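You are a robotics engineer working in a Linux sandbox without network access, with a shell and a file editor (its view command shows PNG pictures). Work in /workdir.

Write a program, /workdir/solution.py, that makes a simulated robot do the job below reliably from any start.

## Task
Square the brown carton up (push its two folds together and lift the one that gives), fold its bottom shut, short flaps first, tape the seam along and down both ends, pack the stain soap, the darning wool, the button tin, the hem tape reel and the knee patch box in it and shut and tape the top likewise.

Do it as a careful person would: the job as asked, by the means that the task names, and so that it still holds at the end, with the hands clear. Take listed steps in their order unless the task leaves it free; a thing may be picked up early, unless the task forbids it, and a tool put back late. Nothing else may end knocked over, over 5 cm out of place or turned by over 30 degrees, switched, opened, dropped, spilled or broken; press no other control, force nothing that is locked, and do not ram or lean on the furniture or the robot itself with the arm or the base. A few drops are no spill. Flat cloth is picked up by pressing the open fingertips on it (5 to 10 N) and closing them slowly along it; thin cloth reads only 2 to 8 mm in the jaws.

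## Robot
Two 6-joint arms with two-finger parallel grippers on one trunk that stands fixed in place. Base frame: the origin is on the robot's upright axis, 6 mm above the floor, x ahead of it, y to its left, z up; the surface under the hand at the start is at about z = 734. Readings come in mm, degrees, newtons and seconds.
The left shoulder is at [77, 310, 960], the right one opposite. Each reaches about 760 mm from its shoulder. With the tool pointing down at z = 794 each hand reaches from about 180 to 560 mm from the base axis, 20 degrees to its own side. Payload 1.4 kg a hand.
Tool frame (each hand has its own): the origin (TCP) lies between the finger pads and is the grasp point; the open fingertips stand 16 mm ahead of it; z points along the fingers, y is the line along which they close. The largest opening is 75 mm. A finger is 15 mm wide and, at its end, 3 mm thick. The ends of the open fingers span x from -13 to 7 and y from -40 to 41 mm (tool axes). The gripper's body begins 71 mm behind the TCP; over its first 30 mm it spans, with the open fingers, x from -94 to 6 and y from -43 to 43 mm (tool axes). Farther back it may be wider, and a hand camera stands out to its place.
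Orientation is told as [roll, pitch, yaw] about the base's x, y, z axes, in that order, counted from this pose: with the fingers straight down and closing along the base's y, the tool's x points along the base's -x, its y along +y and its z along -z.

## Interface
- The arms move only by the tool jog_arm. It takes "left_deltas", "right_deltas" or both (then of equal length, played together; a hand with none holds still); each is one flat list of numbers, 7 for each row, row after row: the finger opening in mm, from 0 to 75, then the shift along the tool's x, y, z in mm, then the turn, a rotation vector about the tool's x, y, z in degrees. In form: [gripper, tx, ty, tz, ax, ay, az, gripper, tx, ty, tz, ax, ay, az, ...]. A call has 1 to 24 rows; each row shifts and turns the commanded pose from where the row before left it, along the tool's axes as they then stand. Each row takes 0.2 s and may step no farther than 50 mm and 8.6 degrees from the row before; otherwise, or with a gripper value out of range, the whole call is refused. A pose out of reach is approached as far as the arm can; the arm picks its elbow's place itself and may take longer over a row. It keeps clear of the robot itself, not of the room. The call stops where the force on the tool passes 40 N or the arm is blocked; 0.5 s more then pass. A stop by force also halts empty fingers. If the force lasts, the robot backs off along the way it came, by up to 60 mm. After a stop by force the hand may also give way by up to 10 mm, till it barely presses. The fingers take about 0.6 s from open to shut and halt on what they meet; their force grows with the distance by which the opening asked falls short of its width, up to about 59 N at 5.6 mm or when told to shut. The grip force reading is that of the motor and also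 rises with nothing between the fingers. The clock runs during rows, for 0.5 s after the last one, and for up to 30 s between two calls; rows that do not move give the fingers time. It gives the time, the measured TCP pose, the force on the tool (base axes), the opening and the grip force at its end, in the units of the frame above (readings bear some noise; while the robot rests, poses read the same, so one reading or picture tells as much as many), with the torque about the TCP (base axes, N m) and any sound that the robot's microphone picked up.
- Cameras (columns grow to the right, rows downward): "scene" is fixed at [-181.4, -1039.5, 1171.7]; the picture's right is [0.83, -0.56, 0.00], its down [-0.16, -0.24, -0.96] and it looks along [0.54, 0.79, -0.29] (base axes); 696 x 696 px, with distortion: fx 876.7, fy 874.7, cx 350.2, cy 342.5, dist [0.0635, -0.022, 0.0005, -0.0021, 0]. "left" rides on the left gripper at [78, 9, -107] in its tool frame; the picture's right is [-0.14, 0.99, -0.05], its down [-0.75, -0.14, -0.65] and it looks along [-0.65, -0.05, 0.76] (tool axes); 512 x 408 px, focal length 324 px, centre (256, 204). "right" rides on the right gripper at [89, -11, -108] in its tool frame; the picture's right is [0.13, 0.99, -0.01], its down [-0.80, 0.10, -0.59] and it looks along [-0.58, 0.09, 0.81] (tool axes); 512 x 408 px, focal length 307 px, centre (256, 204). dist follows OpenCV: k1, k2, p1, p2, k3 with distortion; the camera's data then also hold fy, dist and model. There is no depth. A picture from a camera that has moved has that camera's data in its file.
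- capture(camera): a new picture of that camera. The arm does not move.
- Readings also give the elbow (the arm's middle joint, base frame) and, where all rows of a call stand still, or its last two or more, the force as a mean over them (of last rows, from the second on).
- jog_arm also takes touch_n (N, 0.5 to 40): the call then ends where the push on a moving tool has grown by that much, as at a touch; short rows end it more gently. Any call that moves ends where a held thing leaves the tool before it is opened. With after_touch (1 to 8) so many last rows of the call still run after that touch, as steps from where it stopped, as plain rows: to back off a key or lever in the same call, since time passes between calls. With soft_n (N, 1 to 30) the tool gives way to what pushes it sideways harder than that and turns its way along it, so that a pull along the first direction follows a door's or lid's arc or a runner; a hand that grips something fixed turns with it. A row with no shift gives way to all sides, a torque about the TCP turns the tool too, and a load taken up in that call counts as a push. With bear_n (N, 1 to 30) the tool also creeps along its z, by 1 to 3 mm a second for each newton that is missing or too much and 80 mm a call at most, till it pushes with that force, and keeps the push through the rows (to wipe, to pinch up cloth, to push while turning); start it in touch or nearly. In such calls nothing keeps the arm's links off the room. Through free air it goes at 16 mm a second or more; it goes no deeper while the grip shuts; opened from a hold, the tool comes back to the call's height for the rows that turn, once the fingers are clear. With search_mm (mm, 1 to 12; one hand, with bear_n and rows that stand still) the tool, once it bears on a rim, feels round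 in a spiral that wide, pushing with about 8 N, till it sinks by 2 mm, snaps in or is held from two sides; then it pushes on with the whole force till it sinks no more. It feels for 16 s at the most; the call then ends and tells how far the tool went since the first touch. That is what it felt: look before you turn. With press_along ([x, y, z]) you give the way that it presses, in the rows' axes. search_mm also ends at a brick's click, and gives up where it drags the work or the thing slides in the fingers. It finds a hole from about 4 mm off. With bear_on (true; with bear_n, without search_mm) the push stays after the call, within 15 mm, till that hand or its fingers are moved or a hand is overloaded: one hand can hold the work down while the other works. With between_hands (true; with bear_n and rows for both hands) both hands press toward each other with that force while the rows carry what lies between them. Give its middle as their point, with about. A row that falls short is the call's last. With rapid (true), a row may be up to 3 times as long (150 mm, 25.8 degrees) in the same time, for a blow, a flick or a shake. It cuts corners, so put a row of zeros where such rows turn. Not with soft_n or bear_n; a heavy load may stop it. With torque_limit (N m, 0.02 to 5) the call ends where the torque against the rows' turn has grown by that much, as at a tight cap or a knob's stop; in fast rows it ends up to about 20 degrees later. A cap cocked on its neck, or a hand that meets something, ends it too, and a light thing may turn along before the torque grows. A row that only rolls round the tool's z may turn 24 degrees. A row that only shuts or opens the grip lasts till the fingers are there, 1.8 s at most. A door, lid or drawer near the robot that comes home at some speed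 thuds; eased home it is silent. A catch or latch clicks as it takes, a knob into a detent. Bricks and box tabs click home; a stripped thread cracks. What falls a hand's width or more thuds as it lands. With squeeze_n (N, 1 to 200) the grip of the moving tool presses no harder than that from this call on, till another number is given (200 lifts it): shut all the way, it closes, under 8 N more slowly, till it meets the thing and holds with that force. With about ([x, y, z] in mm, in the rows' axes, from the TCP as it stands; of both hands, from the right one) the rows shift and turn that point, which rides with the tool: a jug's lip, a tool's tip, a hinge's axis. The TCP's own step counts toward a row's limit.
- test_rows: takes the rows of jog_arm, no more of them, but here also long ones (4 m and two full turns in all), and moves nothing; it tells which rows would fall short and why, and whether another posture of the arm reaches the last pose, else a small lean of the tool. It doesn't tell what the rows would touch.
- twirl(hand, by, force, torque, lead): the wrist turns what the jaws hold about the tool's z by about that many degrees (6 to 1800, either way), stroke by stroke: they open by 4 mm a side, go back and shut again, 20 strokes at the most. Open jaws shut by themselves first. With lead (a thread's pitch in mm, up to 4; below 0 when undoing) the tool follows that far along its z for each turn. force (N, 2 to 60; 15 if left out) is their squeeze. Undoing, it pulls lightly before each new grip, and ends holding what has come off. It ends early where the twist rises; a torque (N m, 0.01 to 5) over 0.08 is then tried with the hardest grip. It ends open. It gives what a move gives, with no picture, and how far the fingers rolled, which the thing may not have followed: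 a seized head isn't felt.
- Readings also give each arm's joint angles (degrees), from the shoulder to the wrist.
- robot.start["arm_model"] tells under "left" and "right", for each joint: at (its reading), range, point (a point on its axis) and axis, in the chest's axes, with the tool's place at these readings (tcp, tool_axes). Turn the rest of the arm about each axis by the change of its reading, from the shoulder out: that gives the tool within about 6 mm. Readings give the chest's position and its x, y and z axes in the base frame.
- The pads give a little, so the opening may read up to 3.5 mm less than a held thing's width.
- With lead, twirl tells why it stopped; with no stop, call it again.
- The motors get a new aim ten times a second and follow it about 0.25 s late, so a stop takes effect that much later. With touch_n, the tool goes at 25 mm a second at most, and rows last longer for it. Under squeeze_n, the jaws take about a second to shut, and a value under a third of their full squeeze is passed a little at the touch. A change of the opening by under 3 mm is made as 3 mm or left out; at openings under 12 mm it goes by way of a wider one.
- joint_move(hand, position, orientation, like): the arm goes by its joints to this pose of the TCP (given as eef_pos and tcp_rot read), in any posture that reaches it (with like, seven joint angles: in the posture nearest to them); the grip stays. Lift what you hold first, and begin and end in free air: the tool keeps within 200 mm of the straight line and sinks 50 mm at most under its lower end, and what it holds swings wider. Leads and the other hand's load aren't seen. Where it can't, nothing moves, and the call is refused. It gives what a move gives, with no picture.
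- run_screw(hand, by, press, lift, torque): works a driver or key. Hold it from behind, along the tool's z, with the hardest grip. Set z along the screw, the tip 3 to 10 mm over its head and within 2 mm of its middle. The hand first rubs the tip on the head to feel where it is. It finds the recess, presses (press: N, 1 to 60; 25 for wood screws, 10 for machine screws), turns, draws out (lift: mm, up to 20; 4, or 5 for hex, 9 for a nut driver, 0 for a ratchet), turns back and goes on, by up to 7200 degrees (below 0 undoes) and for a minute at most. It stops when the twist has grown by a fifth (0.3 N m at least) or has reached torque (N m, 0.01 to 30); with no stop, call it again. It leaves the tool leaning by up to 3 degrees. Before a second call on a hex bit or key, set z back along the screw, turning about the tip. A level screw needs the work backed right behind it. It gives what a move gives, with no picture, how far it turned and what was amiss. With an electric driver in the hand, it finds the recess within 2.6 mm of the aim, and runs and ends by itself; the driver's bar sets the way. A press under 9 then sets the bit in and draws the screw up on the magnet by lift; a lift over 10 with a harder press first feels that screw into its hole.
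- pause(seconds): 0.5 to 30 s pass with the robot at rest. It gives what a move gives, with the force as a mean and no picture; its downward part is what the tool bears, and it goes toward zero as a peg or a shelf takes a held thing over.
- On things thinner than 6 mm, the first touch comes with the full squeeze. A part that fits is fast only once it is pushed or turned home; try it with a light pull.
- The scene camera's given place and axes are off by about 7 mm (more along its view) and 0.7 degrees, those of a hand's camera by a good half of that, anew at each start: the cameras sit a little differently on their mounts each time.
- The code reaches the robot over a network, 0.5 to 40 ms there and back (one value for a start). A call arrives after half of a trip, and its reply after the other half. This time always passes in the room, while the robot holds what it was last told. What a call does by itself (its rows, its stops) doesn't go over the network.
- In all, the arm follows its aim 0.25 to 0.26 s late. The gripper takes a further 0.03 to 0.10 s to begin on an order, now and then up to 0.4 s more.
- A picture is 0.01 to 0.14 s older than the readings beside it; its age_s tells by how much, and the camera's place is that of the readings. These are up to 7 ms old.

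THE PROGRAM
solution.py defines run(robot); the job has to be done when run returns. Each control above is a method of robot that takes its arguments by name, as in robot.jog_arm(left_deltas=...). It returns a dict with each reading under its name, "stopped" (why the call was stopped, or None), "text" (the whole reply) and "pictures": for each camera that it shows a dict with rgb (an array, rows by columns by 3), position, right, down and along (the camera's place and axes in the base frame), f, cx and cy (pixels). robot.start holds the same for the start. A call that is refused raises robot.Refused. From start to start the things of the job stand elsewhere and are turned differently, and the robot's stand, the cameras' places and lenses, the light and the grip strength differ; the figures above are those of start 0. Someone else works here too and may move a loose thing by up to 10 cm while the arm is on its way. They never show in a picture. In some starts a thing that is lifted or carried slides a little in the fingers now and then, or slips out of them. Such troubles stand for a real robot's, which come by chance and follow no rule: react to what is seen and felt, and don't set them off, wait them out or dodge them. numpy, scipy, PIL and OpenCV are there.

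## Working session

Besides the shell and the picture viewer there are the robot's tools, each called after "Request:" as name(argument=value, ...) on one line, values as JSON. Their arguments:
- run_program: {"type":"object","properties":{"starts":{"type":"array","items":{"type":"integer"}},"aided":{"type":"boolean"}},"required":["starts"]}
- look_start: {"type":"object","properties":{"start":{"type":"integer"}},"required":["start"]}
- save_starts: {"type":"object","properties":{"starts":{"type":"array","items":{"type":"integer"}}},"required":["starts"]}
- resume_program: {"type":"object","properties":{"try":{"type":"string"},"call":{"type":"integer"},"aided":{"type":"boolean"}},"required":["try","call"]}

Start 0 reads:
time: 0.0
left_eef_pos: [269.2, 447.1, 985.6]
left_tcp_rot: [0.4, 1.7, 0.6]
left_wrist_force: [-1.0, -1.3, 0.1]
left_moment: [0.0, 0.02, 0.01]
left_opening: 75.1
left_finger_force: 0.0
left_joint angles: [-29.5, 5.7, 0.0, 97.6, 78.0, 91.2, -28.9]
left_elbow: [100.1, 323.0, 1223.0]
right_eef_pos: [341.3, -197.1, 966.3]
right_tcp_rot: [1.0, -0.3, 0.6]
right_wrist_force: [0.1, 0.2, 0.3]
right_moment: [-0.03, -0.03, -0.01]
right_opening: 75.1
right_finger_force: 0.1
right_joint angles: [17.2, 14.6, 0.0, 91.1, 73.7, 89.1, 16.5]
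right_elbow: [143.3, -273.9, 1215.1]
chest position: [-0.0, -0.1, 960.0]
chest axes: [[1.0, 0.0, 0.0], [0.0, 1.0, 0.0], [0.0, 0.0, 1.0]]
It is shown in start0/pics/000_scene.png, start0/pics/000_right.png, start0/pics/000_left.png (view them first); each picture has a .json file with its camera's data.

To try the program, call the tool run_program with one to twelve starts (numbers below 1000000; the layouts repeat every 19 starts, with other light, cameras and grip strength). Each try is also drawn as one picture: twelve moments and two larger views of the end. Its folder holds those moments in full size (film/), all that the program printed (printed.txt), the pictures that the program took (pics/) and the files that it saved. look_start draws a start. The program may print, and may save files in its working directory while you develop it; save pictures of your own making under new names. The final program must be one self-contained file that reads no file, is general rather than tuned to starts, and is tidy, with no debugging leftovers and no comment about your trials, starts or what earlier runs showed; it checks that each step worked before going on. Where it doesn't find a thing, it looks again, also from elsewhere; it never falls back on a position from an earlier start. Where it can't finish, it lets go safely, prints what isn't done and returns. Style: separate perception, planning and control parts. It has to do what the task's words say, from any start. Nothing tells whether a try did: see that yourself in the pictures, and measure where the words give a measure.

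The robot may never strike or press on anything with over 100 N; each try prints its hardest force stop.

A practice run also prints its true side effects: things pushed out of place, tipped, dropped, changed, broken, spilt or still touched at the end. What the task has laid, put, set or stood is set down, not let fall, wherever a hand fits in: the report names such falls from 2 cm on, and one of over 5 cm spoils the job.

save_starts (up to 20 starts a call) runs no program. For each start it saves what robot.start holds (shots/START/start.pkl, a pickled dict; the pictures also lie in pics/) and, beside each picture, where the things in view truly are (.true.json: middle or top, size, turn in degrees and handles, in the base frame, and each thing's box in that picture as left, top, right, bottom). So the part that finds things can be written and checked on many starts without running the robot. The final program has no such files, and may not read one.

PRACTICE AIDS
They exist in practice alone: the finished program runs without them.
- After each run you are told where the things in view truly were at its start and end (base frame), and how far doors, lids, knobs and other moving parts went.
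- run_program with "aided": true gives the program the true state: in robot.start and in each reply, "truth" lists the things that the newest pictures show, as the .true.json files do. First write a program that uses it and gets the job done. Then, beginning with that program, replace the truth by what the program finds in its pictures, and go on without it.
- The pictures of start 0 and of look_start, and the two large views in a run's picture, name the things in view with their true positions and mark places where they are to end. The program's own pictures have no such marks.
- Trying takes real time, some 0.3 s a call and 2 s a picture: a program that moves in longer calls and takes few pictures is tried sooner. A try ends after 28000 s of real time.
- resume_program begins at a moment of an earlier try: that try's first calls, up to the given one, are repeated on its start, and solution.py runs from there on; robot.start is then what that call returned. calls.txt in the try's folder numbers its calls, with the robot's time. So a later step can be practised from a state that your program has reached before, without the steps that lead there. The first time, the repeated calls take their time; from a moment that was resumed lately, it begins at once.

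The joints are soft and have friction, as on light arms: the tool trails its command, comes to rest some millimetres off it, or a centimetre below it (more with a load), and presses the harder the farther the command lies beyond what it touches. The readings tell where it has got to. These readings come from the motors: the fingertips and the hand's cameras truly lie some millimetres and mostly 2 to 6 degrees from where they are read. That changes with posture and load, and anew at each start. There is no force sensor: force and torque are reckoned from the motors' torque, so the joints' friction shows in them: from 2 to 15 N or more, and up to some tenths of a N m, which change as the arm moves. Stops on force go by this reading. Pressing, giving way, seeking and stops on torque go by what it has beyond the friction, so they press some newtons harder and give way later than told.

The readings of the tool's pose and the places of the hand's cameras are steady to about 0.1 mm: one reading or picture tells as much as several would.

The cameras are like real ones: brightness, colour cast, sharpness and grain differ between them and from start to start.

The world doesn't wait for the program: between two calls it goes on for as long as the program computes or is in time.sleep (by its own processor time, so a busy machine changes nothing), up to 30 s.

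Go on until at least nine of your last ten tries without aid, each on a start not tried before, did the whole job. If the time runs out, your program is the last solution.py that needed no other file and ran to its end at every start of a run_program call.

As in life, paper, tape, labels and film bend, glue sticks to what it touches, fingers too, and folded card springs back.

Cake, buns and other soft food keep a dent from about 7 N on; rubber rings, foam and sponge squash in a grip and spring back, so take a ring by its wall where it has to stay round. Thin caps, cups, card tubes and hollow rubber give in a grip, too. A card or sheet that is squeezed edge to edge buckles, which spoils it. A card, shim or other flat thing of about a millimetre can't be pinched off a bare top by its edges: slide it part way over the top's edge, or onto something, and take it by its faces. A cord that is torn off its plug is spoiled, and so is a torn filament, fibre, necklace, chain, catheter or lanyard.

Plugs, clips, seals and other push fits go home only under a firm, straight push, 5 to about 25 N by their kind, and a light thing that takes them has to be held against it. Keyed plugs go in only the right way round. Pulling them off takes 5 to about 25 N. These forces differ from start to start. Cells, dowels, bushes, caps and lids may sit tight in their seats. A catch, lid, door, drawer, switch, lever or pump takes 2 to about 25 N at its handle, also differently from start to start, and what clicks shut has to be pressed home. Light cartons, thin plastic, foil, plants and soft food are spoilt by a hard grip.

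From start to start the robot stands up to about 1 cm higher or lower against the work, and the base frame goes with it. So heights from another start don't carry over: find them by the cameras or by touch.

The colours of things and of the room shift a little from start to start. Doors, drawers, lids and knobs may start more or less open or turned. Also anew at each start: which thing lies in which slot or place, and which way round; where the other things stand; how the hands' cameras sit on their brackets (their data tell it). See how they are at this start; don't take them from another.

```bash
cd /workdir; ls -laR . | head -50; nproc; free -g; python3 -c "import cv2, numpy, scipy; print(cv2.__version__, numpy.__version__, scipy.__version__)"; for f in start0/pics/*.json; do echo $f; cat $f; echo; done
```

```text
.:
total 16
drwxr-xr-x  4 agent agent 4096 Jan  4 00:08 .
drwxr-xr-x 22 root  root  4096 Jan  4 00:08 ..
drwxr-xr-x  2 agent agent 4096 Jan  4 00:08 pics
drwxr-xr-x  3 agent agent 4096 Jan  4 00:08 start0

./pics:
total 8
drwxr-xr-x 2 agent agent 4096 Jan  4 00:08 .
drwxr-xr-x 4 agent agent 4096 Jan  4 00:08 ..

./start0:
total 12
drwxr-xr-x 3 agent agent 4096 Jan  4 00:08 .
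drwxr-xr-x 4 agent agent 4096 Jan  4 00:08 ..
drwxr-xr-x 2 agent agent 4096 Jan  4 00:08 pics

./start0/pics:
total 1240
drwxr-xr-x 2 agent agent   4096 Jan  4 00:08 .
drwxr-xr-x 3 agent agent   4096 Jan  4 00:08 ..
-rw-r--r-- 1 agent agent    197 Jan  1  1970 000_left.json
-rw-r--r-- 1 agent agent 251048 Jan  1  1970 000_left.png
-rw-r--r-- 1 agent agent    195 Jan  1  1970 000_right.json
-rw-r--r-- 1 agent agent 258953 Jan  1  1970 000_right.png
-rw-r--r-- 1 agent agent    277 Jan  1  1970 000_scene.json
-rw-r--r-- 1 agent agent 730057 Jan  1  1970 000_scene.png
2
               total        used        free      shared  buff/cache   available
Mem:               3           0           3           0           0           3
Swap:              0           0           0
4.12.0 2.3.5 1.16.1
start0/pics/000_left.json
{"position": [194.2, 454.1, 1095.5], "right": [0.1279, 0.9904, 0.0516], "down": [0.7722, -0.1321, 0.6216], "along": [0.6224, -0.0398, -0.7817], "f": 324.0, "cx": 256.0, "cy": 204.0, "age_s": 0.072}
start0/pics/000_right.json
{"position": [252.1, -209.7, 1074.0], "right": [-0.1382, 0.99, 0.0286], "down": [0.8013, 0.0948, 0.5908], "along": [0.5821, 0.1045, -0.8063], "f": 306.7, "cx": 256.0, "cy": 204.0, "age_s": 0.082}
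start0/pics/000_scene.json
{"position": [-181.4, -1039.5, 1171.7], "right": [0.8274, -0.5616, 0.0], "down": [-0.1639, -0.2415, -0.9565], "along": [0.5372, 0.7914, -0.2918], "f": 876.7, "cx": 350.2, "cy": 342.5, "fy": 874.7, "dist": [0.0635, -0.022, 0.0005, -0.0021, 0], "model": "radial", "age_s": 0.082}
```

View /workdir/start0/pics/000_scene.png

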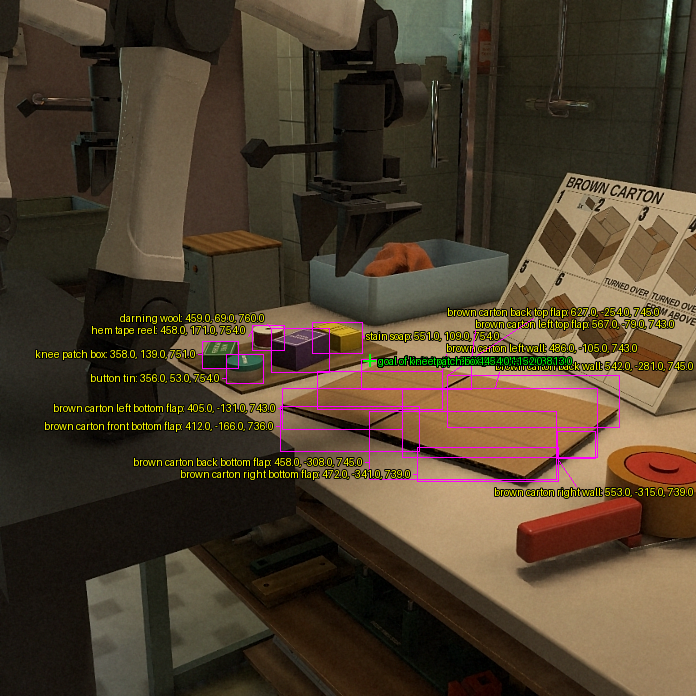

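View /workdir/start0/pics/000_right.png

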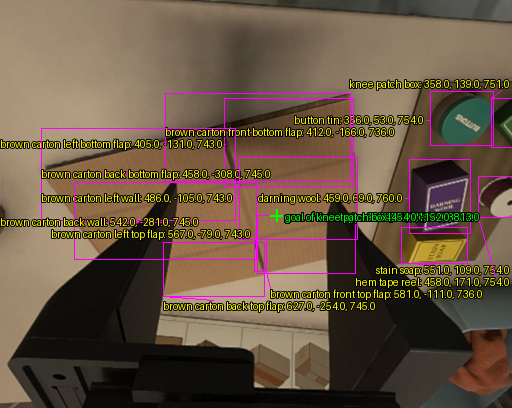

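View /workdir/start0/pics/000_left.png

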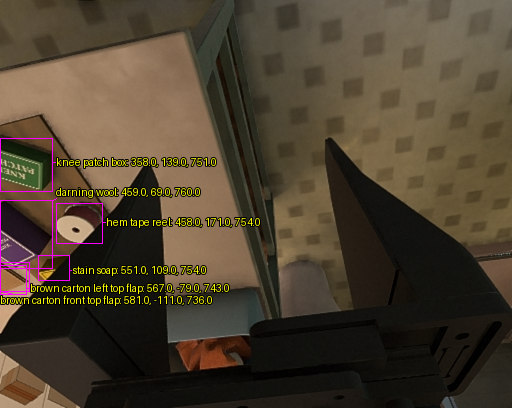

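Request:
save_starts(starts=[0,1,2,3,4,5,6,7,8,9,10,11,12,13,14,15,16,17,18])

```text
shots/0: start.pkl, pics/000_scene.true.json, pics/000_right.true.json, pics/000_left.true.json
shots/1: start.pkl, pics/000_scene.true.json, pics/000_right.true.json, pics/000_left.true.json
shots/2: start.pkl, pics/000_scene.true.json, pics/000_right.true.json, pics/000_left.true.json
shots/3: start.pkl, pics/000_scene.true.json, pics/000_right.true.json, pics/000_left.true.json
shots/4: start.pkl, pics/000_scene.true.json, pics/000_right.true.json, pics/000_left.true.json
shots/5: start.pkl, pics/000_scene.true.json, pics/000_right.true.json, pics/000_left.true.json
shots/6: start.pkl, pics/000_scene.true.json, pics/000_right.true.json, pics/000_left.true.json
shots/7: start.pkl, pics/000_scene.true.json, pics/000_right.true.json, pics/000_left.true.json
shots/8: start.pkl, pics/000_scene.true.json, pics/000_right.true.json, pics/000_left.true.json
shots/9: start.pkl, pics/000_scene.true.json, pics/000_right.true.json, pics/000_left.true.json
shots/10: start.pkl, pics/000_scene.true.json, pics/000_right.true.json, pics/000_left.true.json
shots/11: start.pkl, pics/000_scene.true.json, pics/000_right.true.json, pics/000_left.true.json
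shots/12: start.pkl, pics/000_scene.true.json, pics/000_right.true.json, pics/000_left.true.json
shots/13: start.pkl, pics/000_scene.true.json, pics/000_right.true.json, pics/000_left.true.json
shots/14: start.pkl, pics/000_scene.true.json, pics/000_right.true.json, pics/000_left.true.json
shots/15: start.pkl, pics/000_scene.true.json, pics/000_right.true.json, pics/000_left.true.json
shots/16: start.pkl, pics/000_scene.true.json, pics/000_right.true.json, pics/000_left.true.json
shots/17: start.pkl, pics/000_scene.true.json, pics/000_right.true.json, pics/000_left.true.json
shots/18: start.pkl, pics/000_scene.true.json, pics/000_right.true.json, pics/000_left.true.json
```

```bash
cd /workdir; ls shots/0 shots/0/pics; python3 -c "
import json
d=json.load(open('shots/0/pics/000_scene.true.json'))
print(type(d))
if isinstance(d,dict):
    for k,v in d.items():
        if isinstance(v,list):
            print(k)
            for x in v: print('  ',x)
        else: print(k,v)
else:
    for x in d: print(x)
"
python3 -c "
import pickle
d=pickle.load(open('shots/0/start.pkl','rb'))
for k,v in d.items():
    if k=='pictures':
        for c,p in v.items(): print(c,{a:(b if a!='rgb' else b.shape) for a,b in p.items()})
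    else: print(k,':',v)
"
```

```text
shots/0:
pics
start.pkl

shots/0/pics:
000_left.json
000_left.png
000_left.true.json
000_right.json
000_right.png
000_right.true.json
000_scene.json
000_scene.png
000_scene.true.json
<class 'dict'>
time_s 0.0
things
   {'name': 'stain soap', 'centre': [551.0, 109.0, 754.0], 'size': [45.0, 75.0, 28.0], 'yaw': -174.0, 'tilt': 0, 'foot_top_z': [740.0, 768.0], 'box': [312, 322, 362, 353]}
   {'name': 'brown carton inside', 'top': [454.0, -152.0, 813.0], 'size': [208.0, 138.0], 'yaw': -72.0}
   {'name': 'darning wool', 'centre': [459.0, 69.0, 760.0], 'size': [50.0, 80.0, 40.0], 'yaw': 110.0, 'tilt': 0, 'foot_top_z': [740.0, 780.0], 'box': [271, 328, 329, 372]}
   {'name': 'button tin', 'centre': [356.0, 53.0, 754.0], 'size': [54.0, 54.0, 27.0], 'yaw': -112.0, 'tilt': 0, 'foot_top_z': [740.0, 767.0], 'box': [226, 354, 263, 383]}
   {'name': 'hem tape reel', 'centre': [458.0, 171.0, 754.0], 'size': [50.0, 48.0, 28.0], 'yaw': 121.0, 'tilt': 0, 'foot_top_z': [740.0, 768.0], 'box': [252, 325, 284, 350]}
   {'name': 'knee patch box', 'centre': [358.0, 139.0, 751.0], 'size': [70.0, 45.0, 22.0], 'yaw': -122.0, 'tilt': 0, 'foot_top_z': [740.0, 762.0], 'box': [202, 341, 238, 368]}
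   {'name': 'brown carton left bottom flap', 'centre': [405.0, -131.0, 743.0], 'handles': [[384.0, -163.0, 743.0]], 'moves': 'turns', 'axis': [0.31, -0.95, 0.03], 'pivot': [441.0, -119.0, 743.0], 'now': 0.0, 'shut_open': [90.0, 0.0], 'box': [282, 388, 402, 429]}
   {'name': 'brown carton front bottom flap', 'centre': [412.0, -166.0, 736.0], 'handles': [[373.0, -141.0, 736.0]], 'moves': 'turns', 'axis': [-0.31, 0.95, 0.0], 'pivot': [448.0, -154.0, 736.0], 'now': 0.0, 'shut_open': [90.0, 0.0], 'box': [280, 406, 419, 451]}
   {'name': 'brown carton back bottom flap', 'centre': [458.0, -308.0, 745.0], 'handles': [[440.0, -351.0, 745.0]], 'moves': 'turns', 'axis': [0.31, -0.95, 0.0], 'pivot': [494.0, -297.0, 745.0], 'now': 0.0, 'shut_open': [90.0, 0.0], 'box': [369, 411, 556, 479]}
   {'name': 'brown carton left wall', 'centre': [486.0, -105.0, 743.0], 'moves': 'turns', 'axis': [-0.95, -0.31, 0.0], 'pivot': [509.0, -177.0, 744.0], 'now': 2.0, 'shut_open': [90.0, 0.0], 'box': [317, 371, 442, 409]}
   {'name': 'brown carton right bottom flap', 'centre': [472.0, -341.0, 739.0], 'handles': [[436.0, -327.0, 738.0]], 'moves': 'turns', 'axis': [-0.31, 0.95, -0.03], 'pivot': [508.0, -329.0, 739.0], 'now': -0.0, 'shut_open': [90.0, 0.0], 'box': [417, 447, 558, 481]}
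   {'name': 'brown carton back wall', 'centre': [542.0, -281.0, 745.0], 'moves': 'turns', 'axis': [-0.95, -0.31, 0.0], 'pivot': [576.0, -386.0, 743.0], 'now': 178.0, 'shut_open': [90.0, 0.0], 'box': [402, 388, 597, 457]}
   {'name': 'brown carton right wall', 'centre': [553.0, -315.0, 739.0], 'moves': 'turns', 'axis': [-0.95, -0.31, 0.0], 'pivot': [530.0, -243.0, 738.0], 'now': 2.0, 'shut_open': [90.0, 0.0], 'box': [557, 431, 595, 458]}
   {'name': 'brown carton left top flap', 'centre': [567.0, -79.0, 743.0], 'handles': [[595.0, -70.0, 743.0]], 'moves': 'turns', 'axis': [-0.31, 0.95, -0.03], 'pivot': [530.0, -91.0, 743.0], 'now': 0.0, 'shut_open': [90.0, 0.0], 'box': [361, 359, 471, 389]}
   {'name': 'brown carton front top flap', 'centre': [581.0, -111.0, 736.0], 'handles': [[609.0, -102.0, 736.0]], 'moves': 'turns', 'axis': [0.31, -0.95, 0.0], 'pivot': [545.0, -123.0, 736.0], 'now': 0.0, 'shut_open': [90.0, 0.0]}
   {'name': 'brown carton back top flap', 'centre': [627.0, -254.0, 745.0], 'handles': [[655.0, -245.0, 745.0]], 'moves': 'turns', 'axis': [-0.31, 0.95, 0.0], 'pivot': [590.0, -266.0, 745.0], 'now': 0.0, 'shut_open': [90.0, 0.0], 'box': [447, 375, 619, 427]}
stopped : None
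text : time: 0.0
left_eef_pos: [269.2, 447.1, 985.6]
left_tcp_rot: [0.4, 1.7, 0.6]
left_wrist_force: [-1.0, -1.3, 0.1]
left_moment: [0.0, 0.02, 0.01]
left_opening: 75.1
left_finger_force: 0.0
left_joint angles: [-29.5, 5.7, 0.0, 97.6, 78.0, 91.2, -28.9]
left_elbow: [100.1, 323.0, 1223.0]
right_eef_pos: [341.3, -197.1, 966.3]
right_tcp_rot: [1.0, -0.3, 0.6]
right_wrist_force: [0.1, 0.2, 0.3]
right_moment: [-0.03, -0.03, -0.01]
right_opening: 75.1
right_finger_force: 0.1
right_joint angles: [17.2, 14.6, 0.0, 91.1, 73.7, 89.1, 16.5]
right_elbow: [143.3, -273.9, 1215.1]
chest position: [-0.0, -0.1, 960.0]
chest axes: [[1.0, 0.0, 0.0], [0.0, 1.0, 0.0], [0.0, 0.0, 1.0]]
time : 0.0
left_eef_pos : [269.2, 447.1, 985.6]
left_tcp_rot : [0.4, 1.7, 0.6]
left_wrist_force : [-1.0, -1.3, 0.1]
left_moment : [0.0, 0.02, 0.01]
left_opening : 75.1
left_finger_force : 0.0
left_joint angles : [-29.5, 5.7, 0.0, 97.6, 78.0, 91.2, -28.9]
left_elbow : [100.1, 323.0, 1223.0]
right_eef_pos : [341.3, -197.1, 966.3]
right_tcp_rot : [1.0, -0.3, 0.6]
right_wrist_force : [0.1, 0.2, 0.3]
right_moment : [-0.03, -0.03, -0.01]
right_opening : 75.1
right_finger_force : 0.1
right_joint angles : [17.2, 14.6, 0.0, 91.1, 73.7, 89.1, 16.5]
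right_elbow : [143.3, -273.9, 1215.1]
chest position : [-0.0, -0.1, 960.0]
chest axes : [[1.0, 0.0, 0.0], [0.0, 1.0, 0.0], [0.0, 0.0, 1.0]]
scene {'position': array([ -181.4, -1039.5,  1171.7]), 'right': array([ 0.8274, -0.5616,  0.    ]), 'down': array([-0.1639, -0.2415, -0.9565]), 'along': array([ 0.5372,  0.7914, -0.2918]), 'f': 876.7, 'cx': 350.2, 'cy': 342.5, 'fy': 874.7, 'dist': array([ 0.0635, -0.022 ,  0.0005, -0.0021,  0.    ]), 'model': 'radial', 'age_s': 0.082, 'rgb': (696, 696, 3)}
right {'position': array([ 252.1, -209.7, 1074. ]), 'right': array([-0.1382,  0.99  ,  0.0286]), 'down': array([0.8013, 0.0948, 0.5908]), 'along': array([ 0.5821,  0.1045, -0.8063]), 'f': 306.7, 'cx': 256.0, 'cy': 204.0, 'age_s': 0.082, 'rgb': (408, 512, 3)}
left {'position': array([ 194.2,  454.1, 1095.5]), 'right': array([0.1279, 0.9904, 0.0516]), 'down': array([ 0.7722, -0.1321,  0.6216]), 'along': array([ 0.6224, -0.0398, -0.7817]), 'f': 324.0, 'cx': 256.0, 'cy': 204.0, 'age_s': 0.072, 'rgb': (408, 512, 3)}
arm_model : {'left': {'at': [-29.55, 5.74, 0.01, 97.62, 77.97, 91.16, -28.9], 'range': [[-148.0, 173.0], [-88.0, 118.0], [0.0, 0.0], [2.0, 175.0], [-88.0, 88.0], [2.0, 178.0], [-118.0, 118.0]], 'point': [[60.0, 300.0, -40.9], [77.4, 309.8, 0.0], [77.4, 309.8, 0.0], [100.4, 322.9, 262.7], [319.8, 447.2, 264.5], [352.7, 465.9, 189.6], [317.2, 446.6, 155.2]], 'axis': [[0.0, 0.0, -1.0], [-0.4931, 0.8699, 0.0], [0.0, 0.0, 0.0], [-0.4931, 0.8699, 0.0], [-0.4931, 0.8699, 0.0], [0.8697, 0.493, -0.0231], [0.03, -0.0062, 0.9995]], 'slides': [False, False, False, False, False, False, False], 'tcp': [269.3, 447.0, 25.6], 'tool_axes': [[-0.9995, -0.0111, 0.03], [-0.0109, 0.9999, 0.0065], [-0.03, 0.0062, -0.9995]]}, 'right': {'at': [17.18, 14.63, 0.0, 91.12, 73.67, 89.09, 16.55], 'range':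 [[-148.0, 173.0], [-88.0, 118.0], [0.0, 0.0], [2.0, 175.0], [-88.0, 88.0], [2.0, 178.0], [-118.0, 118.0]], 'point': [[60.0, -300.0, -40.9], [79.1, -294.1, 0.0], [79.1, -294.1, 0.0], [142.8, -274.4, 255.4], [383.7, -199.9, 246.7], [422.1, -188.1, 173.1], [384.6, -199.1, 137.4]], 'axis': [[0.0, 0.0, 1.0], [-0.2953, 0.9554, 0.0], [0.0, 0.0, 0.0], [-0.2953, 0.9554, 0.0], [-0.2953, 0.9554, 0.0], [-0.9554, -0.2953, -0.0101], [0.0049, 0.0181, -0.9998]], 'slides': [False, False, False, False, False, False, False], 'tcp': [341.2, -197.2, 6.2], 'tool_axes': [[-0.9999, -0.0111, -0.0051], [-0.0111, 0.9998, 0.018], [0.0049, 0.0181, -0.9998]]}}
```

View /workdir/shots/0/pics/000_scene.png

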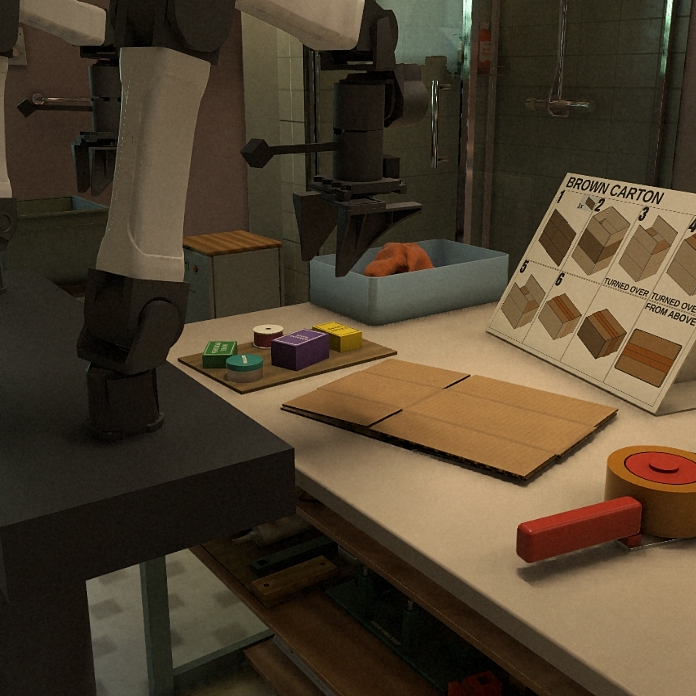

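```bash
cd /workdir; mkdir -p dev view; cat > dev/montage.py <<'E'
import sys, numpy as np
from PIL import Image, ImageDraw
def montage(paths, cols, out, scale=1.0, labels=None):
    ims=[Image.open(p).convert('RGB') if isinstance(p,str) else p for p in paths]
    ims=[i.resize((int(i.width*scale),int(i.height*scale)),Image.LANCZOS) for i in ims]
    w=max(i.width for i in ims);h=max(i.height for i in ims)
    rows=(len(ims)+cols-1)//cols
    M=Image.new('RGB',(w*cols,h*rows))
    for k,i in enumerate(ims):
        if labels: ImageDraw.Draw(i).text((4,4),str(labels[k]),fill=(255,255,0))
        M.paste(i,((k%cols)*w,(k//cols)*h))
    M.save(out)
if __name__=='__main__':
    out=sys.argv[1]; cols=int(sys.argv[2]); sc=float(sys.argv[3])
    montage(sys.argv[4:],cols,out,sc,[p[-28:] for p in sys.argv[4:]])
E
python3 dev/montage.py view/m1.png 3 0.85 shots/{1..9}/pics/000_scene.png
python3 dev/montage.py view/m2.png 3 0.85 shots/{10..18}/pics/000_scene.png
python3 - <<'E'
import json,pickle
for s in range(19):
    T={}
    for c in ['scene','left','right']:
        for t in json.load(open(f'/workdir/shots/{s}/pics/000_{c}.true.json'))['things']:
            T.setdefault(t['name'],t)
    d=pickle.load(open(f'/workdir/shots/{s}/start.pkl','rb'))
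    print('==',s,d['left_eef_pos'],d['right_eef_pos'],d['pictures']['scene']['position'],d['pictures']['scene']['rgb'].shape,d['pictures']['scene']['f'])
    for n,t in T.items():
        if 'flap' in n or 'wall' in n: continue
        print('   ',{k:v for k,v in t.items() if k!='box'})
E
```

```text
== 0 [269.2, 447.1, 985.6] [341.3, -197.1, 966.3] [ -181.4 -1039.5  1171.7] (696, 696, 3) 876.7
    {'name': 'stain soap', 'centre': [551.0, 109.0, 754.0], 'size': [45.0, 75.0, 28.0], 'yaw': -174.0, 'tilt': 0, 'foot_top_z': [740.0, 768.0]}
    {'name': 'brown carton inside', 'top': [454.0, -152.0, 813.0], 'size': [208.0, 138.0], 'yaw': -72.0}
    {'name': 'darning wool', 'centre': [459.0, 69.0, 760.0], 'size': [50.0, 80.0, 40.0], 'yaw': 110.0, 'tilt': 0, 'foot_top_z': [740.0, 780.0]}
    {'name': 'button tin', 'centre': [356.0, 53.0, 754.0], 'size': [54.0, 54.0, 27.0], 'yaw': -112.0, 'tilt': 0, 'foot_top_z': [740.0, 767.0]}
    {'name': 'hem tape reel', 'centre': [458.0, 171.0, 754.0], 'size': [50.0, 48.0, 28.0], 'yaw': 121.0, 'tilt': 0, 'foot_top_z': [740.0, 768.0]}
    {'name': 'knee patch box', 'centre': [358.0, 139.0, 751.0], 'size': [70.0, 45.0, 22.0], 'yaw': -122.0, 'tilt': 0, 'foot_top_z': [740.0, 762.0]}
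== 1 [319.1, 111.7, 945.6] [330.9, -217.8, 945.5] [-112.6 -744.  1069.8] (696, 696, 3) 802.0
    {'name': 'brown carton', 'centre': [449.0, -174.0, 737.0], 'size': [220.0, 101.0, 4.0], 'yaw': -117.0, 'tilt': 0, 'foot_top_z': [735.0, 738.0]}
    {'name': 'stain soap', 'centre': [466.0, 32.0, 755.0], 'size': [45.0, 75.0, 28.0], 'yaw': -96.0, 'tilt': 0, 'foot_top_z': [741.0, 769.0]}
    {'name': 'brown carton inside', 'top': [409.0, -153.0, 813.0], 'size': [208.0, 138.0], 'yaw': -117.0}
    {'name': 'darning wool', 'centre': [561.0, 55.0, 761.0], 'size': [50.0, 80.0, 40.0], 'yaw': 8.0, 'tilt': 0, 'foot_top_z': [741.0, 781.0]}
    {'name': 'button tin', 'centre': [335.0, 49.0, 754.0], 'size': [54.0, 54.0, 27.0], 'yaw': 97.0, 'tilt': 0, 'foot_top_z': [741.0, 768.0]}
    {'name': 'hem tape reel', 'centre': [454.0, 135.0, 755.0], 'size': [50.0, 48.0, 28.0], 'yaw': -34.0, 'tilt': 0, 'foot_top_z': [741.0, 769.0]}
    {'name': 'knee patch box', 'centre': [373.0, 132.0, 752.0], 'size': [70.0, 45.0, 22.0], 'yaw': -39.0, 'tilt': 0, 'foot_top_z': [741.0, 763.0]}
    {'name': 'goods board', 'centre': [457.0, 82.0, 738.0], 'size': [190.0, 290.0, 6.0], 'yaw': -94.0, 'tilt': 0, 'foot_top_z': [735.0, 741.0]}
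== 2 [280.7, 433.9, 956.1] [345.8, -252.7, 958.4] [ 160.7 -878.8 1241.4] (696, 696, 3) 592.6
    {'name': 'stain soap', 'centre': [464.0, 35.0, 768.0], 'size': [45.0, 75.0, 28.0], 'yaw': -59.0, 'tilt': 0, 'foot_top_z': [754.0, 782.0]}
    {'name': 'brown carton inside', 'top': [449.0, -172.0, 826.0], 'size': [208.0, 138.0], 'yaw': -104.0}
    {'name': 'darning wool', 'centre': [369.0, 96.0, 774.0], 'size': [50.0, 80.0, 40.0], 'yaw': -112.0, 'tilt': 0, 'foot_top_z': [754.0, 794.0]}
    {'name': 'button tin', 'centre': [374.0, 11.0, 767.0], 'size': [54.0, 54.0, 27.0], 'yaw': 32.0, 'tilt': 0, 'foot_top_z': [754.0, 781.0]}
    {'name': 'hem tape reel', 'centre': [453.0, 136.0, 768.0], 'size': [50.0, 48.0, 28.0], 'yaw': 9.0, 'tilt': 0, 'foot_top_z': [754.0, 782.0]}
    {'name': 'knee patch box', 'centre': [564.0, 79.0, 765.0], 'size': [70.0, 45.0, 22.0], 'yaw': -171.0, 'tilt': 0, 'foot_top_z': [754.0, 776.0]}
== 3 [371.1, 453.0, 951.1] [291.4, -267.8, 1004.5] [  57.5  812.4 1119.7] (696, 696, 3) 939.2
    {'name': 'brown carton', 'centre': [419.0, -223.0, 738.0], 'size': [220.0, 101.0, 4.0], 'yaw': -99.0, 'tilt': 0, 'foot_top_z': [736.0, 740.0]}
    {'name': 'stain soap', 'centre': [578.0, 30.0, 756.0], 'size': [45.0, 75.0, 28.0], 'yaw': 43.0, 'tilt': 0, 'foot_top_z': [742.0, 770.0]}
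    {'name': 'brown carton inside', 'top': [375.0, -216.0, 815.0], 'size': [208.0, 138.0], 'yaw': -99.0}
    {'name': 'darning wool', 'centre': [480.0, -8.0, 762.0], 'size': [50.0, 80.0, 40.0], 'yaw': 47.0, 'tilt': 0, 'foot_top_z': [742.0, 782.0]}
    {'name': 'button tin', 'centre': [387.0, -15.0, 756.0], 'size': [54.0, 54.0, 27.0], 'yaw': -169.0, 'tilt': 0, 'foot_top_z': [742.0, 769.0]}
    {'name': 'hem tape reel', 'centre': [507.0, 75.0, 756.0], 'size': [50.0, 48.0, 28.0], 'yaw': 131.0, 'tilt': 0, 'foot_top_z': [742.0, 770.0]}
    {'name': 'knee patch box', 'centre': [390.0, 68.0, 753.0], 'size': [70.0, 45.0, 22.0], 'yaw': -131.0, 'tilt': 0, 'foot_top_z': [742.0, 764.0]}
== 4 [329.6, 225.4, 942.6] [312.0, -114.3, 943.5] [  522.7 -1148.5  1318.6] (696, 696, 3) 958.1
    {'name': 'stain soap', 'centre': [547.0, 156.0, 752.0], 'size': [45.0, 75.0, 28.0], 'yaw': -47.0, 'tilt': 0, 'foot_top_z': [738.0, 766.0]}
    {'name': 'brown carton inside', 'top': [476.0, -40.0, 811.0], 'size': [208.0, 138.0], 'yaw': -99.0}
    {'name': 'darning wool', 'centre': [445.0, 144.0, 758.0], 'size': [50.0, 80.0, 40.0], 'yaw': 94.0, 'tilt': 0, 'foot_top_z': [738.0, 778.0]}
    {'name': 'button tin', 'centre': [357.0, 157.0, 752.0], 'size': [54.0, 54.0, 27.0], 'yaw': 121.0, 'tilt': 0, 'foot_top_z': [738.0, 765.0]}
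    {'name': 'hem tape reel', 'centre': [463.0, 224.0, 752.0], 'size': [50.0, 48.0, 28.0], 'yaw': -5.0, 'tilt': 0, 'foot_top_z': [738.0, 766.0]}
    {'name': 'knee patch box', 'centre': [381.0, 236.0, 749.0], 'size': [70.0, 45.0, 22.0], 'yaw': -175.0, 'tilt': 0, 'foot_top_z': [738.0, 760.0]}
    {'name': 'goods board', 'centre': [451.0, 185.0, 735.0], 'size': [190.0, 290.0, 6.0], 'yaw': -96.0, 'tilt': 0, 'foot_top_z': [732.0, 738.0]}
== 5 [260.8, 466.0, 974.3] [315.2, -108.0, 958.4] [ 392.6 -852.3 1182.1] (696, 696, 3) 578.2
    {'name': 'stain soap', 'centre': [377.0, 186.0, 767.0], 'size': [45.0, 75.0, 28.0], 'yaw': 97.0, 'tilt': 0, 'foot_top_z': [753.0, 781.0]}
    {'name': 'brown carton inside', 'top': [424.0, -112.0, 825.0], 'size': [208.0, 138.0], 'yaw': -97.0}
    {'name': 'darning wool', 'centre': [451.0, 122.0, 773.0], 'size': [50.0, 80.0, 40.0], 'yaw': -119.0, 'tilt': 0, 'foot_top_z': [753.0, 793.0]}
    {'name': 'button tin', 'centre': [349.0, 96.0, 766.0], 'size': [54.0, 54.0, 27.0], 'yaw': 165.0, 'tilt': 0, 'foot_top_z': [753.0, 780.0]}
    {'name': 'hem tape reel', 'centre': [455.0, 202.0, 767.0], 'size': [50.0, 48.0, 28.0], 'yaw': -130.0, 'tilt': 0, 'foot_top_z': [753.0, 781.0]}
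    {'name': 'knee patch box', 'centre': [558.0, 151.0, 764.0], 'size': [70.0, 45.0, 22.0], 'yaw': 85.0, 'tilt': 0, 'foot_top_z': [753.0, 775.0]}
== 6 [345.8, 191.1, 943.2] [310.9, -116.3, 980.2] [  105. -1140.  1166.] (696, 696, 3) 939.2
    {'name': 'brown carton', 'centre': [488.0, -57.0, 733.0], 'size': [220.0, 101.0, 4.0], 'yaw': -84.0, 'tilt': 0, 'foot_top_z': [732.0, 735.0]}
    {'name': 'stain soap', 'centre': [485.0, 163.0, 752.0], 'size': [45.0, 75.0, 28.0], 'yaw': 95.0, 'tilt': 0, 'foot_top_z': [738.0, 766.0]}
    {'name': 'brown carton inside', 'top': [443.0, -62.0, 810.0], 'size': [208.0, 138.0], 'yaw': -84.0}
    {'name': 'darning wool', 'centre': [353.0, 201.0, 758.0], 'size': [50.0, 80.0, 40.0], 'yaw': 70.0, 'tilt': 0, 'foot_top_z': [738.0, 778.0]}
    {'name': 'button tin', 'centre': [368.0, 126.0, 751.0], 'size': [54.0, 54.0, 27.0], 'yaw': 10.0, 'tilt': 0, 'foot_top_z': [738.0, 765.0]}
    {'name': 'hem tape reel', 'centre': [458.0, 237.0, 752.0], 'size': [50.0, 48.0, 28.0], 'yaw': -122.0, 'tilt': 0, 'foot_top_z': [738.0, 766.0]}
    {'name': 'knee patch box', 'centre': [535.0, 250.0, 749.0], 'size': [70.0, 45.0, 22.0], 'yaw': -31.0, 'tilt': 0, 'foot_top_z': [738.0, 760.0]}
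    {'name': 'goods board', 'centre': [459.0, 196.0, 735.0], 'size': [190.0, 290.0, 6.0], 'yaw': -65.0, 'tilt': 0, 'foot_top_z': [732.0, 738.0]}
== 7 [268.4, 461.5, 1021.1] [314.5, -109.1, 958.4] [  -62.2 -1536.7  1245.9] (696, 696, 3) 977.4
    {'name': 'brown carton', 'centre': [497.0, -123.0, 749.0], 'size': [220.0, 101.0, 4.0], 'yaw': -88.0, 'tilt': 0, 'foot_top_z': [748.0, 751.0]}
    {'name': 'stain soap', 'centre': [374.0, 167.0, 768.0], 'size': [45.0, 75.0, 28.0], 'yaw': 13.0, 'tilt': 0, 'foot_top_z': [754.0, 782.0]}
    {'name': 'brown carton inside', 'top': [452.0, -125.0, 826.0], 'size': [208.0, 138.0], 'yaw': -88.0}
    {'name': 'darning wool', 'centre': [472.0, 114.0, 774.0], 'size': [50.0, 80.0, 40.0], 'yaw': 96.0, 'tilt': 0, 'foot_top_z': [754.0, 794.0]}
    {'name': 'button tin', 'centre': [396.0, 86.0, 767.0], 'size': [54.0, 54.0, 27.0], 'yaw': 166.0, 'tilt': 0, 'foot_top_z': [754.0, 781.0]}
    {'name': 'hem tape reel', 'centre': [459.0, 180.0, 768.0], 'size': [50.0, 48.0, 28.0], 'yaw': -138.0, 'tilt': 0, 'foot_top_z': [754.0, 782.0]}
    {'name': 'knee patch box', 'centre': [573.0, 154.0, 765.0], 'size': [70.0, 45.0, 22.0], 'yaw': 73.0, 'tilt': 0, 'foot_top_z': [754.0, 776.0]}
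== 8 [239.2, 486.9, 999.3] [266.0, -48.6, 952.0] [ -65.4  751.2 1215.2] (696, 696, 3) 967.7
    {'name': 'brown carton', 'centre': [526.0, -53.0, 743.0], 'size': [220.0, 101.0, 4.0], 'yaw': -95.0, 'tilt': 0, 'foot_top_z': [741.0, 744.0]}
    {'name': 'stain soap', 'centre': [537.0, 215.0, 761.0], 'size': [45.0, 75.0, 28.0], 'yaw': 165.0, 'tilt': 0, 'foot_top_z': [747.0, 775.0]}
    {'name': 'brown carton inside', 'top': [482.0, -49.0, 819.0], 'size': [208.0, 138.0], 'yaw': -95.0}
    {'name': 'darning wool', 'centre': [366.0, 217.0, 767.0], 'size': [50.0, 80.0, 40.0], 'yaw': 38.0, 'tilt': 0, 'foot_top_z': [747.0, 787.0]}
    {'name': 'button tin', 'centre': [345.0, 134.0, 760.0], 'size': [54.0, 54.0, 27.0], 'yaw': 156.0, 'tilt': 0, 'foot_top_z': [747.0, 774.0]}
    {'name': 'hem tape reel', 'centre': [439.0, 232.0, 761.0], 'size': [50.0, 48.0, 28.0], 'yaw': -178.0, 'tilt': 0, 'foot_top_z': [747.0, 775.0]}
    {'name': 'knee patch box', 'centre': [473.0, 146.0, 758.0], 'size': [70.0, 45.0, 22.0], 'yaw': 3.0, 'tilt': 0, 'foot_top_z': [747.0, 769.0]}
    {'name': 'goods board', 'centre': [450.0, 188.0, 744.0], 'size': [190.0, 290.0, 6.0], 'yaw': -80.0, 'tilt': 0, 'foot_top_z': [741.0, 747.0]}
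== 9 [345.9, 498.7, 944.3] [341.1, -198.7, 942.2] [ -248.9 -1476.2  1200. ] (696, 696, 3) 929.9
    {'name': 'stain soap', 'centre': [585.0, 63.0, 751.0], 'size': [45.0, 75.0, 28.0], 'yaw': -68.0, 'tilt': 0, 'foot_top_z': [737.0, 765.0]}
    {'name': 'brown carton inside', 'top': [444.0, -167.0, 810.0], 'size': [208.0, 138.0], 'yaw': -89.0}
    {'name': 'darning wool', 'centre': [485.0, 57.0, 757.0], 'size': [50.0, 80.0, 40.0], 'yaw': 61.0, 'tilt': 0, 'foot_top_z': [737.0, 777.0]}
    {'name': 'button tin', 'centre': [385.0, 93.0, 751.0], 'size': [54.0, 54.0, 27.0], 'yaw': 161.0, 'tilt': 0, 'foot_top_z': [737.0, 764.0]}
    {'name': 'hem tape reel', 'centre': [525.0, 137.0, 751.0], 'size': [50.0, 48.0, 28.0], 'yaw': 171.0, 'tilt': 0, 'foot_top_z': [737.0, 765.0]}
    {'name': 'knee patch box', 'centre': [403.0, 161.0, 748.0], 'size': [70.0, 45.0, 22.0], 'yaw': 139.0, 'tilt': 0, 'foot_top_z': [737.0, 759.0]}
== 10 [329.5, 518.6, 955.4] [292.0, -161.7, 1012.7] [ -64.8 -644.8 1173.6] (696, 696, 3) 596.9
    {'name': 'stain soap', 'centre': [551.0, 136.0, 763.0], 'size': [45.0, 75.0, 28.0], 'yaw': 147.0, 'tilt': 0, 'foot_top_z': [749.0, 777.0]}
    {'name': 'brown carton inside', 'top': [480.0, -129.0, 821.0], 'size': [208.0, 138.0], 'yaw': -81.0}
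    {'name': 'darning wool', 'centre': [463.0, 81.0, 769.0], 'size': [50.0, 80.0, 40.0], 'yaw': 104.0, 'tilt': 0, 'foot_top_z': [749.0, 789.0]}
    {'name': 'button tin', 'centre': [367.0, 96.0, 762.0], 'size': [54.0, 54.0, 27.0], 'yaw': -126.0, 'tilt': 0, 'foot_top_z': [749.0, 776.0]}
    {'name': 'hem tape reel', 'centre': [470.0, 169.0, 763.0], 'size': [50.0, 48.0, 28.0], 'yaw': 101.0, 'tilt': 0, 'foot_top_z': [749.0, 777.0]}
    {'name': 'knee patch box', 'centre': [354.0, 183.0, 760.0], 'size': [70.0, 45.0, 22.0], 'yaw': -73.0, 'tilt': 0, 'foot_top_z': [749.0, 771.0]}
    {'name': 'goods board', 'centre': [457.0, 133.0, 746.0], 'size': [190.0, 290.0, 6.0], 'yaw': -97.0, 'tilt': 0, 'foot_top_z': [743.0, 749.0]}
== 11 [346.0, 502.7, 948.4] [345.0, -189.1, 947.6] [  206.4 -1213.2  1230.1] (696, 696, 3) 869.8
    {'name': 'stain soap', 'centre': [602.0, 121.0, 756.0], 'size': [45.0, 75.0, 28.0], 'yaw': 18.0, 'tilt': 0, 'foot_top_z': [742.0, 770.0]}
    {'name': 'brown carton inside', 'top': [426.0, -155.0, 815.0], 'size': [208.0, 138.0], 'yaw': -97.0}
    {'name': 'darning wool', 'centre': [381.0, 121.0, 762.0], 'size': [50.0, 80.0, 40.0], 'yaw': -23.0, 'tilt': 0, 'foot_top_z': [742.0, 782.0]}
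    {'name': 'button tin', 'centre': [416.0, 40.0, 756.0], 'size': [54.0, 54.0, 27.0], 'yaw': 132.0, 'tilt': 0, 'foot_top_z': [742.0, 769.0]}
    {'name': 'hem tape reel', 'centre': [458.0, 134.0, 756.0], 'size': [50.0, 48.0, 28.0], 'yaw': -48.0, 'tilt': 0, 'foot_top_z': [742.0, 770.0]}
    {'name': 'knee patch box', 'centre': [514.0, 86.0, 753.0], 'size': [70.0, 45.0, 22.0], 'yaw': 134.0, 'tilt': 0, 'foot_top_z': [742.0, 764.0]}
== 12 [258.6, 467.6, 1001.1] [311.7, -109.8, 981.9] [  94.9 -779.6 1055.1] (696, 696, 3) 650.1
    {'name': 'brown carton', 'centre': [501.0, -103.0, 747.0], 'size': [220.0, 101.0, 4.0], 'yaw': -72.0, 'tilt': 0, 'foot_top_z': [745.0, 748.0]}
    {'name': 'stain soap', 'centre': [471.0, 104.0, 765.0], 'size': [45.0, 75.0, 28.0], 'yaw': 63.0, 'tilt': 0, 'foot_top_z': [751.0, 779.0]}
    {'name': 'brown carton inside', 'top': [458.0, -116.0, 823.0], 'size': [208.0, 138.0], 'yaw': -72.0}
    {'name': 'darning wool', 'centre': [544.0, 156.0, 771.0], 'size': [50.0, 80.0, 40.0], 'yaw': -100.0, 'tilt': 0, 'foot_top_z': [751.0, 791.0]}
    {'name': 'button tin', 'centre': [365.0, 136.0, 764.0], 'size': [54.0, 54.0, 27.0], 'yaw': 44.0, 'tilt': 0, 'foot_top_z': [751.0, 778.0]}
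    {'name': 'hem tape reel', 'centre': [462.0, 220.0, 765.0], 'size': [50.0, 48.0, 28.0], 'yaw': -154.0, 'tilt': 0, 'foot_top_z': [751.0, 779.0]}
    {'name': 'knee patch box', 'centre': [366.0, 221.0, 762.0], 'size': [70.0, 45.0, 22.0], 'yaw': -150.0, 'tilt': 0, 'foot_top_z': [751.0, 773.0]}
== 13 [265.0, 451.9, 1000.8] [358.7, -162.5, 945.1] [  224.8 -1200.1  1224.4] (696, 696, 3) 932.2
    {'name': 'stain soap', 'centre': [518.0, 117.0, 753.0], 'size': [45.0, 75.0, 28.0], 'yaw': 118.0, 'tilt': 0, 'foot_top_z': [739.0, 767.0]}
    {'name': 'brown carton inside', 'top': [458.0, -154.0, 812.0], 'size': [208.0, 138.0], 'yaw': -72.0}
    {'name': 'darning wool', 'centre': [416.0, 173.0, 759.0], 'size': [50.0, 80.0, 40.0], 'yaw': -49.0, 'tilt': 0, 'foot_top_z': [739.0, 779.0]}
    {'name': 'button tin', 'centre': [398.0, 89.0, 753.0], 'size': [54.0, 54.0, 27.0], 'yaw': 53.0, 'tilt': 0, 'foot_top_z': [739.0, 766.0]}
    {'name': 'hem tape reel', 'centre': [505.0, 210.0, 753.0], 'size': [50.0, 48.0, 28.0], 'yaw': -48.0, 'tilt': 0, 'foot_top_z': [739.0, 767.0]}
    {'name': 'knee patch box', 'centre': [599.0, 148.0, 750.0], 'size': [70.0, 45.0, 22.0], 'yaw': 113.0, 'tilt': 0, 'foot_top_z': [739.0, 761.0]}
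== 14 [324.2, 74.1, 947.4] [312.0, -249.2, 944.3] [ -135.6 -1218.2  1152.6] (696, 696, 3) 948.6
    {'name': 'brown carton', 'centre': [452.0, -244.0, 737.0], 'size': [220.0, 101.0, 4.0], 'yaw': -97.0, 'tilt': 0, 'foot_top_z': [735.0, 738.0]}
    {'name': 'stain soap', 'centre': [427.0, 4.0, 755.0], 'size': [45.0, 75.0, 28.0], 'yaw': -117.0, 'tilt': 0, 'foot_top_z': [741.0, 769.0]}
    {'name': 'brown carton inside', 'top': [408.0, -238.0, 813.0], 'size': [208.0, 138.0], 'yaw': -97.0}
    {'name': 'darning wool', 'centre': [366.0, 94.0, 761.0], 'size': [50.0, 80.0, 40.0], 'yaw': 21.0, 'tilt': 0, 'foot_top_z': [741.0, 781.0]}
    {'name': 'button tin', 'centre': [332.0, 18.0, 754.0], 'size': [54.0, 54.0, 27.0], 'yaw': 147.0, 'tilt': 0, 'foot_top_z': [741.0, 768.0]}
    {'name': 'hem tape reel', 'centre': [457.0, 77.0, 755.0], 'size': [50.0, 48.0, 28.0], 'yaw': 128.0, 'tilt': 0, 'foot_top_z': [741.0, 769.0]}
    {'name': 'knee patch box', 'centre': [536.0, -22.0, 752.0], 'size': [70.0, 45.0, 22.0], 'yaw': -85.0, 'tilt': 0, 'foot_top_z': [741.0, 763.0]}
    {'name': 'goods board', 'centre': [448.0, 28.0, 738.0], 'size': [190.0, 290.0, 6.0], 'yaw': -104.0, 'tilt': 0, 'foot_top_z': [735.0, 741.0]}
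== 15 [231.2, 498.1, 982.9] [320.1, -79.3, 948.2] [  23.8 -757.8 1071.8] (696, 696, 3) 576.4
    {'name': 'stain soap', 'centre': [343.0, 260.0, 757.0], 'size': [45.0, 75.0, 28.0], 'yaw': 78.0, 'tilt': 0, 'foot_top_z': [743.0, 771.0]}
    {'name': 'brown carton inside', 'top': [440.0, -29.0, 815.0], 'size': [208.0, 138.0], 'yaw': -86.0}
    {'name': 'darning wool', 'centre': [426.0, 162.0, 763.0], 'size': [50.0, 80.0, 40.0], 'yaw': -152.0, 'tilt': 0, 'foot_top_z': [743.0, 783.0]}
    {'name': 'button tin', 'centre': [346.0, 158.0, 756.0], 'size': [54.0, 54.0, 27.0], 'yaw': -164.0, 'tilt': 0, 'foot_top_z': [743.0, 770.0]}
    {'name': 'hem tape reel', 'centre': [425.0, 247.0, 757.0], 'size': [50.0, 48.0, 28.0], 'yaw': 105.0, 'tilt': 0, 'foot_top_z': [743.0, 771.0]}
    {'name': 'knee patch box', 'centre': [516.0, 197.0, 754.0], 'size': [70.0, 45.0, 22.0], 'yaw': -19.0, 'tilt': 0, 'foot_top_z': [743.0, 765.0]}
== 16 [348.5, 492.9, 955.0] [305.2, -131.7, 952.4] [ 470.1 -914.1 1116.5] (696, 696, 3) 592.0
    {'name': 'brown carton', 'centre': [509.0, -170.0, 742.0], 'size': [220.0, 101.0, 4.0], 'yaw': -62.0, 'tilt': 0, 'foot_top_z': [740.0, 744.0]}
    {'name': 'stain soap', 'centre': [485.0, 70.0, 760.0], 'size': [45.0, 75.0, 28.0], 'yaw': -114.0, 'tilt': 0, 'foot_top_z': [746.0, 774.0]}
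    {'name': 'brown carton inside', 'top': [470.0, -192.0, 819.0], 'size': [208.0, 138.0], 'yaw': -62.0}
    {'name': 'darning wool', 'centre': [406.0, 144.0, 766.0], 'size': [50.0, 80.0, 40.0], 'yaw': -109.0, 'tilt': 0, 'foot_top_z': [746.0, 786.0]}
    {'name': 'button tin', 'centre': [380.0, 80.0, 760.0], 'size': [54.0, 54.0, 27.0], 'yaw': 62.0, 'tilt': 0, 'foot_top_z': [746.0, 773.0]}
    {'name': 'hem tape reel', 'centre': [519.0, 144.0, 760.0], 'size': [50.0, 48.0, 28.0], 'yaw': 68.0, 'tilt': 0, 'foot_top_z': [746.0, 774.0]}
    {'name': 'knee patch box', 'centre': [599.0, 106.0, 757.0], 'size': [70.0, 45.0, 22.0], 'yaw': 24.0, 'tilt': 0, 'foot_top_z': [746.0, 768.0]}
    {'name': 'goods board', 'centre': [496.0, 116.0, 743.0], 'size': [190.0, 290.0, 6.0], 'yaw': -90.0, 'tilt': 0, 'foot_top_z': [740.0, 746.0]}
== 17 [296.5, 399.3, 957.2] [348.3, -267.8, 959.8] [ -239.1 -1140.5  1244.1] (696, 696, 3) 933.3
    {'name': 'brown carton', 'centre': [460.0, -268.0, 751.0], 'size': [220.0, 101.0, 4.0], 'yaw': -82.0, 'tilt': 0, 'foot_top_z': [749.0, 752.0]}
    {'name': 'stain soap', 'centre': [552.0, 25.0, 769.0], 'size': [45.0, 75.0, 28.0], 'yaw': 116.0, 'tilt': 0, 'foot_top_z': [755.0, 783.0]}
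    {'name': 'brown carton inside', 'top': [416.0, -274.0, 827.0], 'size': [208.0, 138.0], 'yaw': -82.0}
    {'name': 'darning wool', 'centre': [460.0, -3.0, 775.0], 'size': [50.0, 80.0, 40.0], 'yaw': 54.0, 'tilt': 0, 'foot_top_z': [755.0, 795.0]}
    {'name': 'button tin', 'centre': [363.0, 1.0, 768.0], 'size': [54.0, 54.0, 27.0], 'yaw': -107.0, 'tilt': 0, 'foot_top_z': [755.0, 782.0]}
    {'name': 'hem tape reel', 'centre': [461.0, 111.0, 769.0], 'size': [50.0, 48.0, 28.0], 'yaw': 20.0, 'tilt': 0, 'foot_top_z': [755.0, 783.0]}
    {'name': 'knee patch box', 'centre': [378.0, 88.0, 766.0], 'size': [70.0, 45.0, 22.0], 'yaw': -180.0, 'tilt': 0, 'foot_top_z': [755.0, 777.0]}
== 18 [301.8, 386.9, 952.5] [297.9, -262.7, 1018.9] [ -319.5 -1093.4  1309.4] (696, 696, 3) 808.5
    {'name': 'stain soap', 'centre': [422.0, 54.0, 763.0], 'size': [45.0, 75.0, 28.0], 'yaw': -92.0, 'tilt': 0, 'foot_top_z': [749.0, 777.0]}
    {'name': 'brown carton inside', 'top': [391.0, -277.0, 822.0], 'size': [208.0, 138.0], 'yaw': -91.0}
    {'name': 'darning wool', 'centre': [478.0, -37.0, 769.0], 'size': [50.0, 80.0, 40.0], 'yaw': -136.0, 'tilt': 0, 'foot_top_z': [749.0, 789.0]}
    {'name': 'button tin', 'centre': [393.0, -18.0, 763.0], 'size': [54.0, 54.0, 27.0], 'yaw': 170.0, 'tilt': 0, 'foot_top_z': [749.0, 776.0]}
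    {'name': 'hem tape reel', 'centre': [502.0, 55.0, 763.0], 'size': [50.0, 48.0, 28.0], 'yaw': 165.0, 'tilt': 0, 'foot_top_z': [749.0, 777.0]}
    {'name': 'knee patch box', 'centre': [588.0, -9.0, 760.0], 'size': [70.0, 45.0, 22.0], 'yaw': 116.0, 'tilt': 0, 'foot_top_z': [749.0, 771.0]}
```

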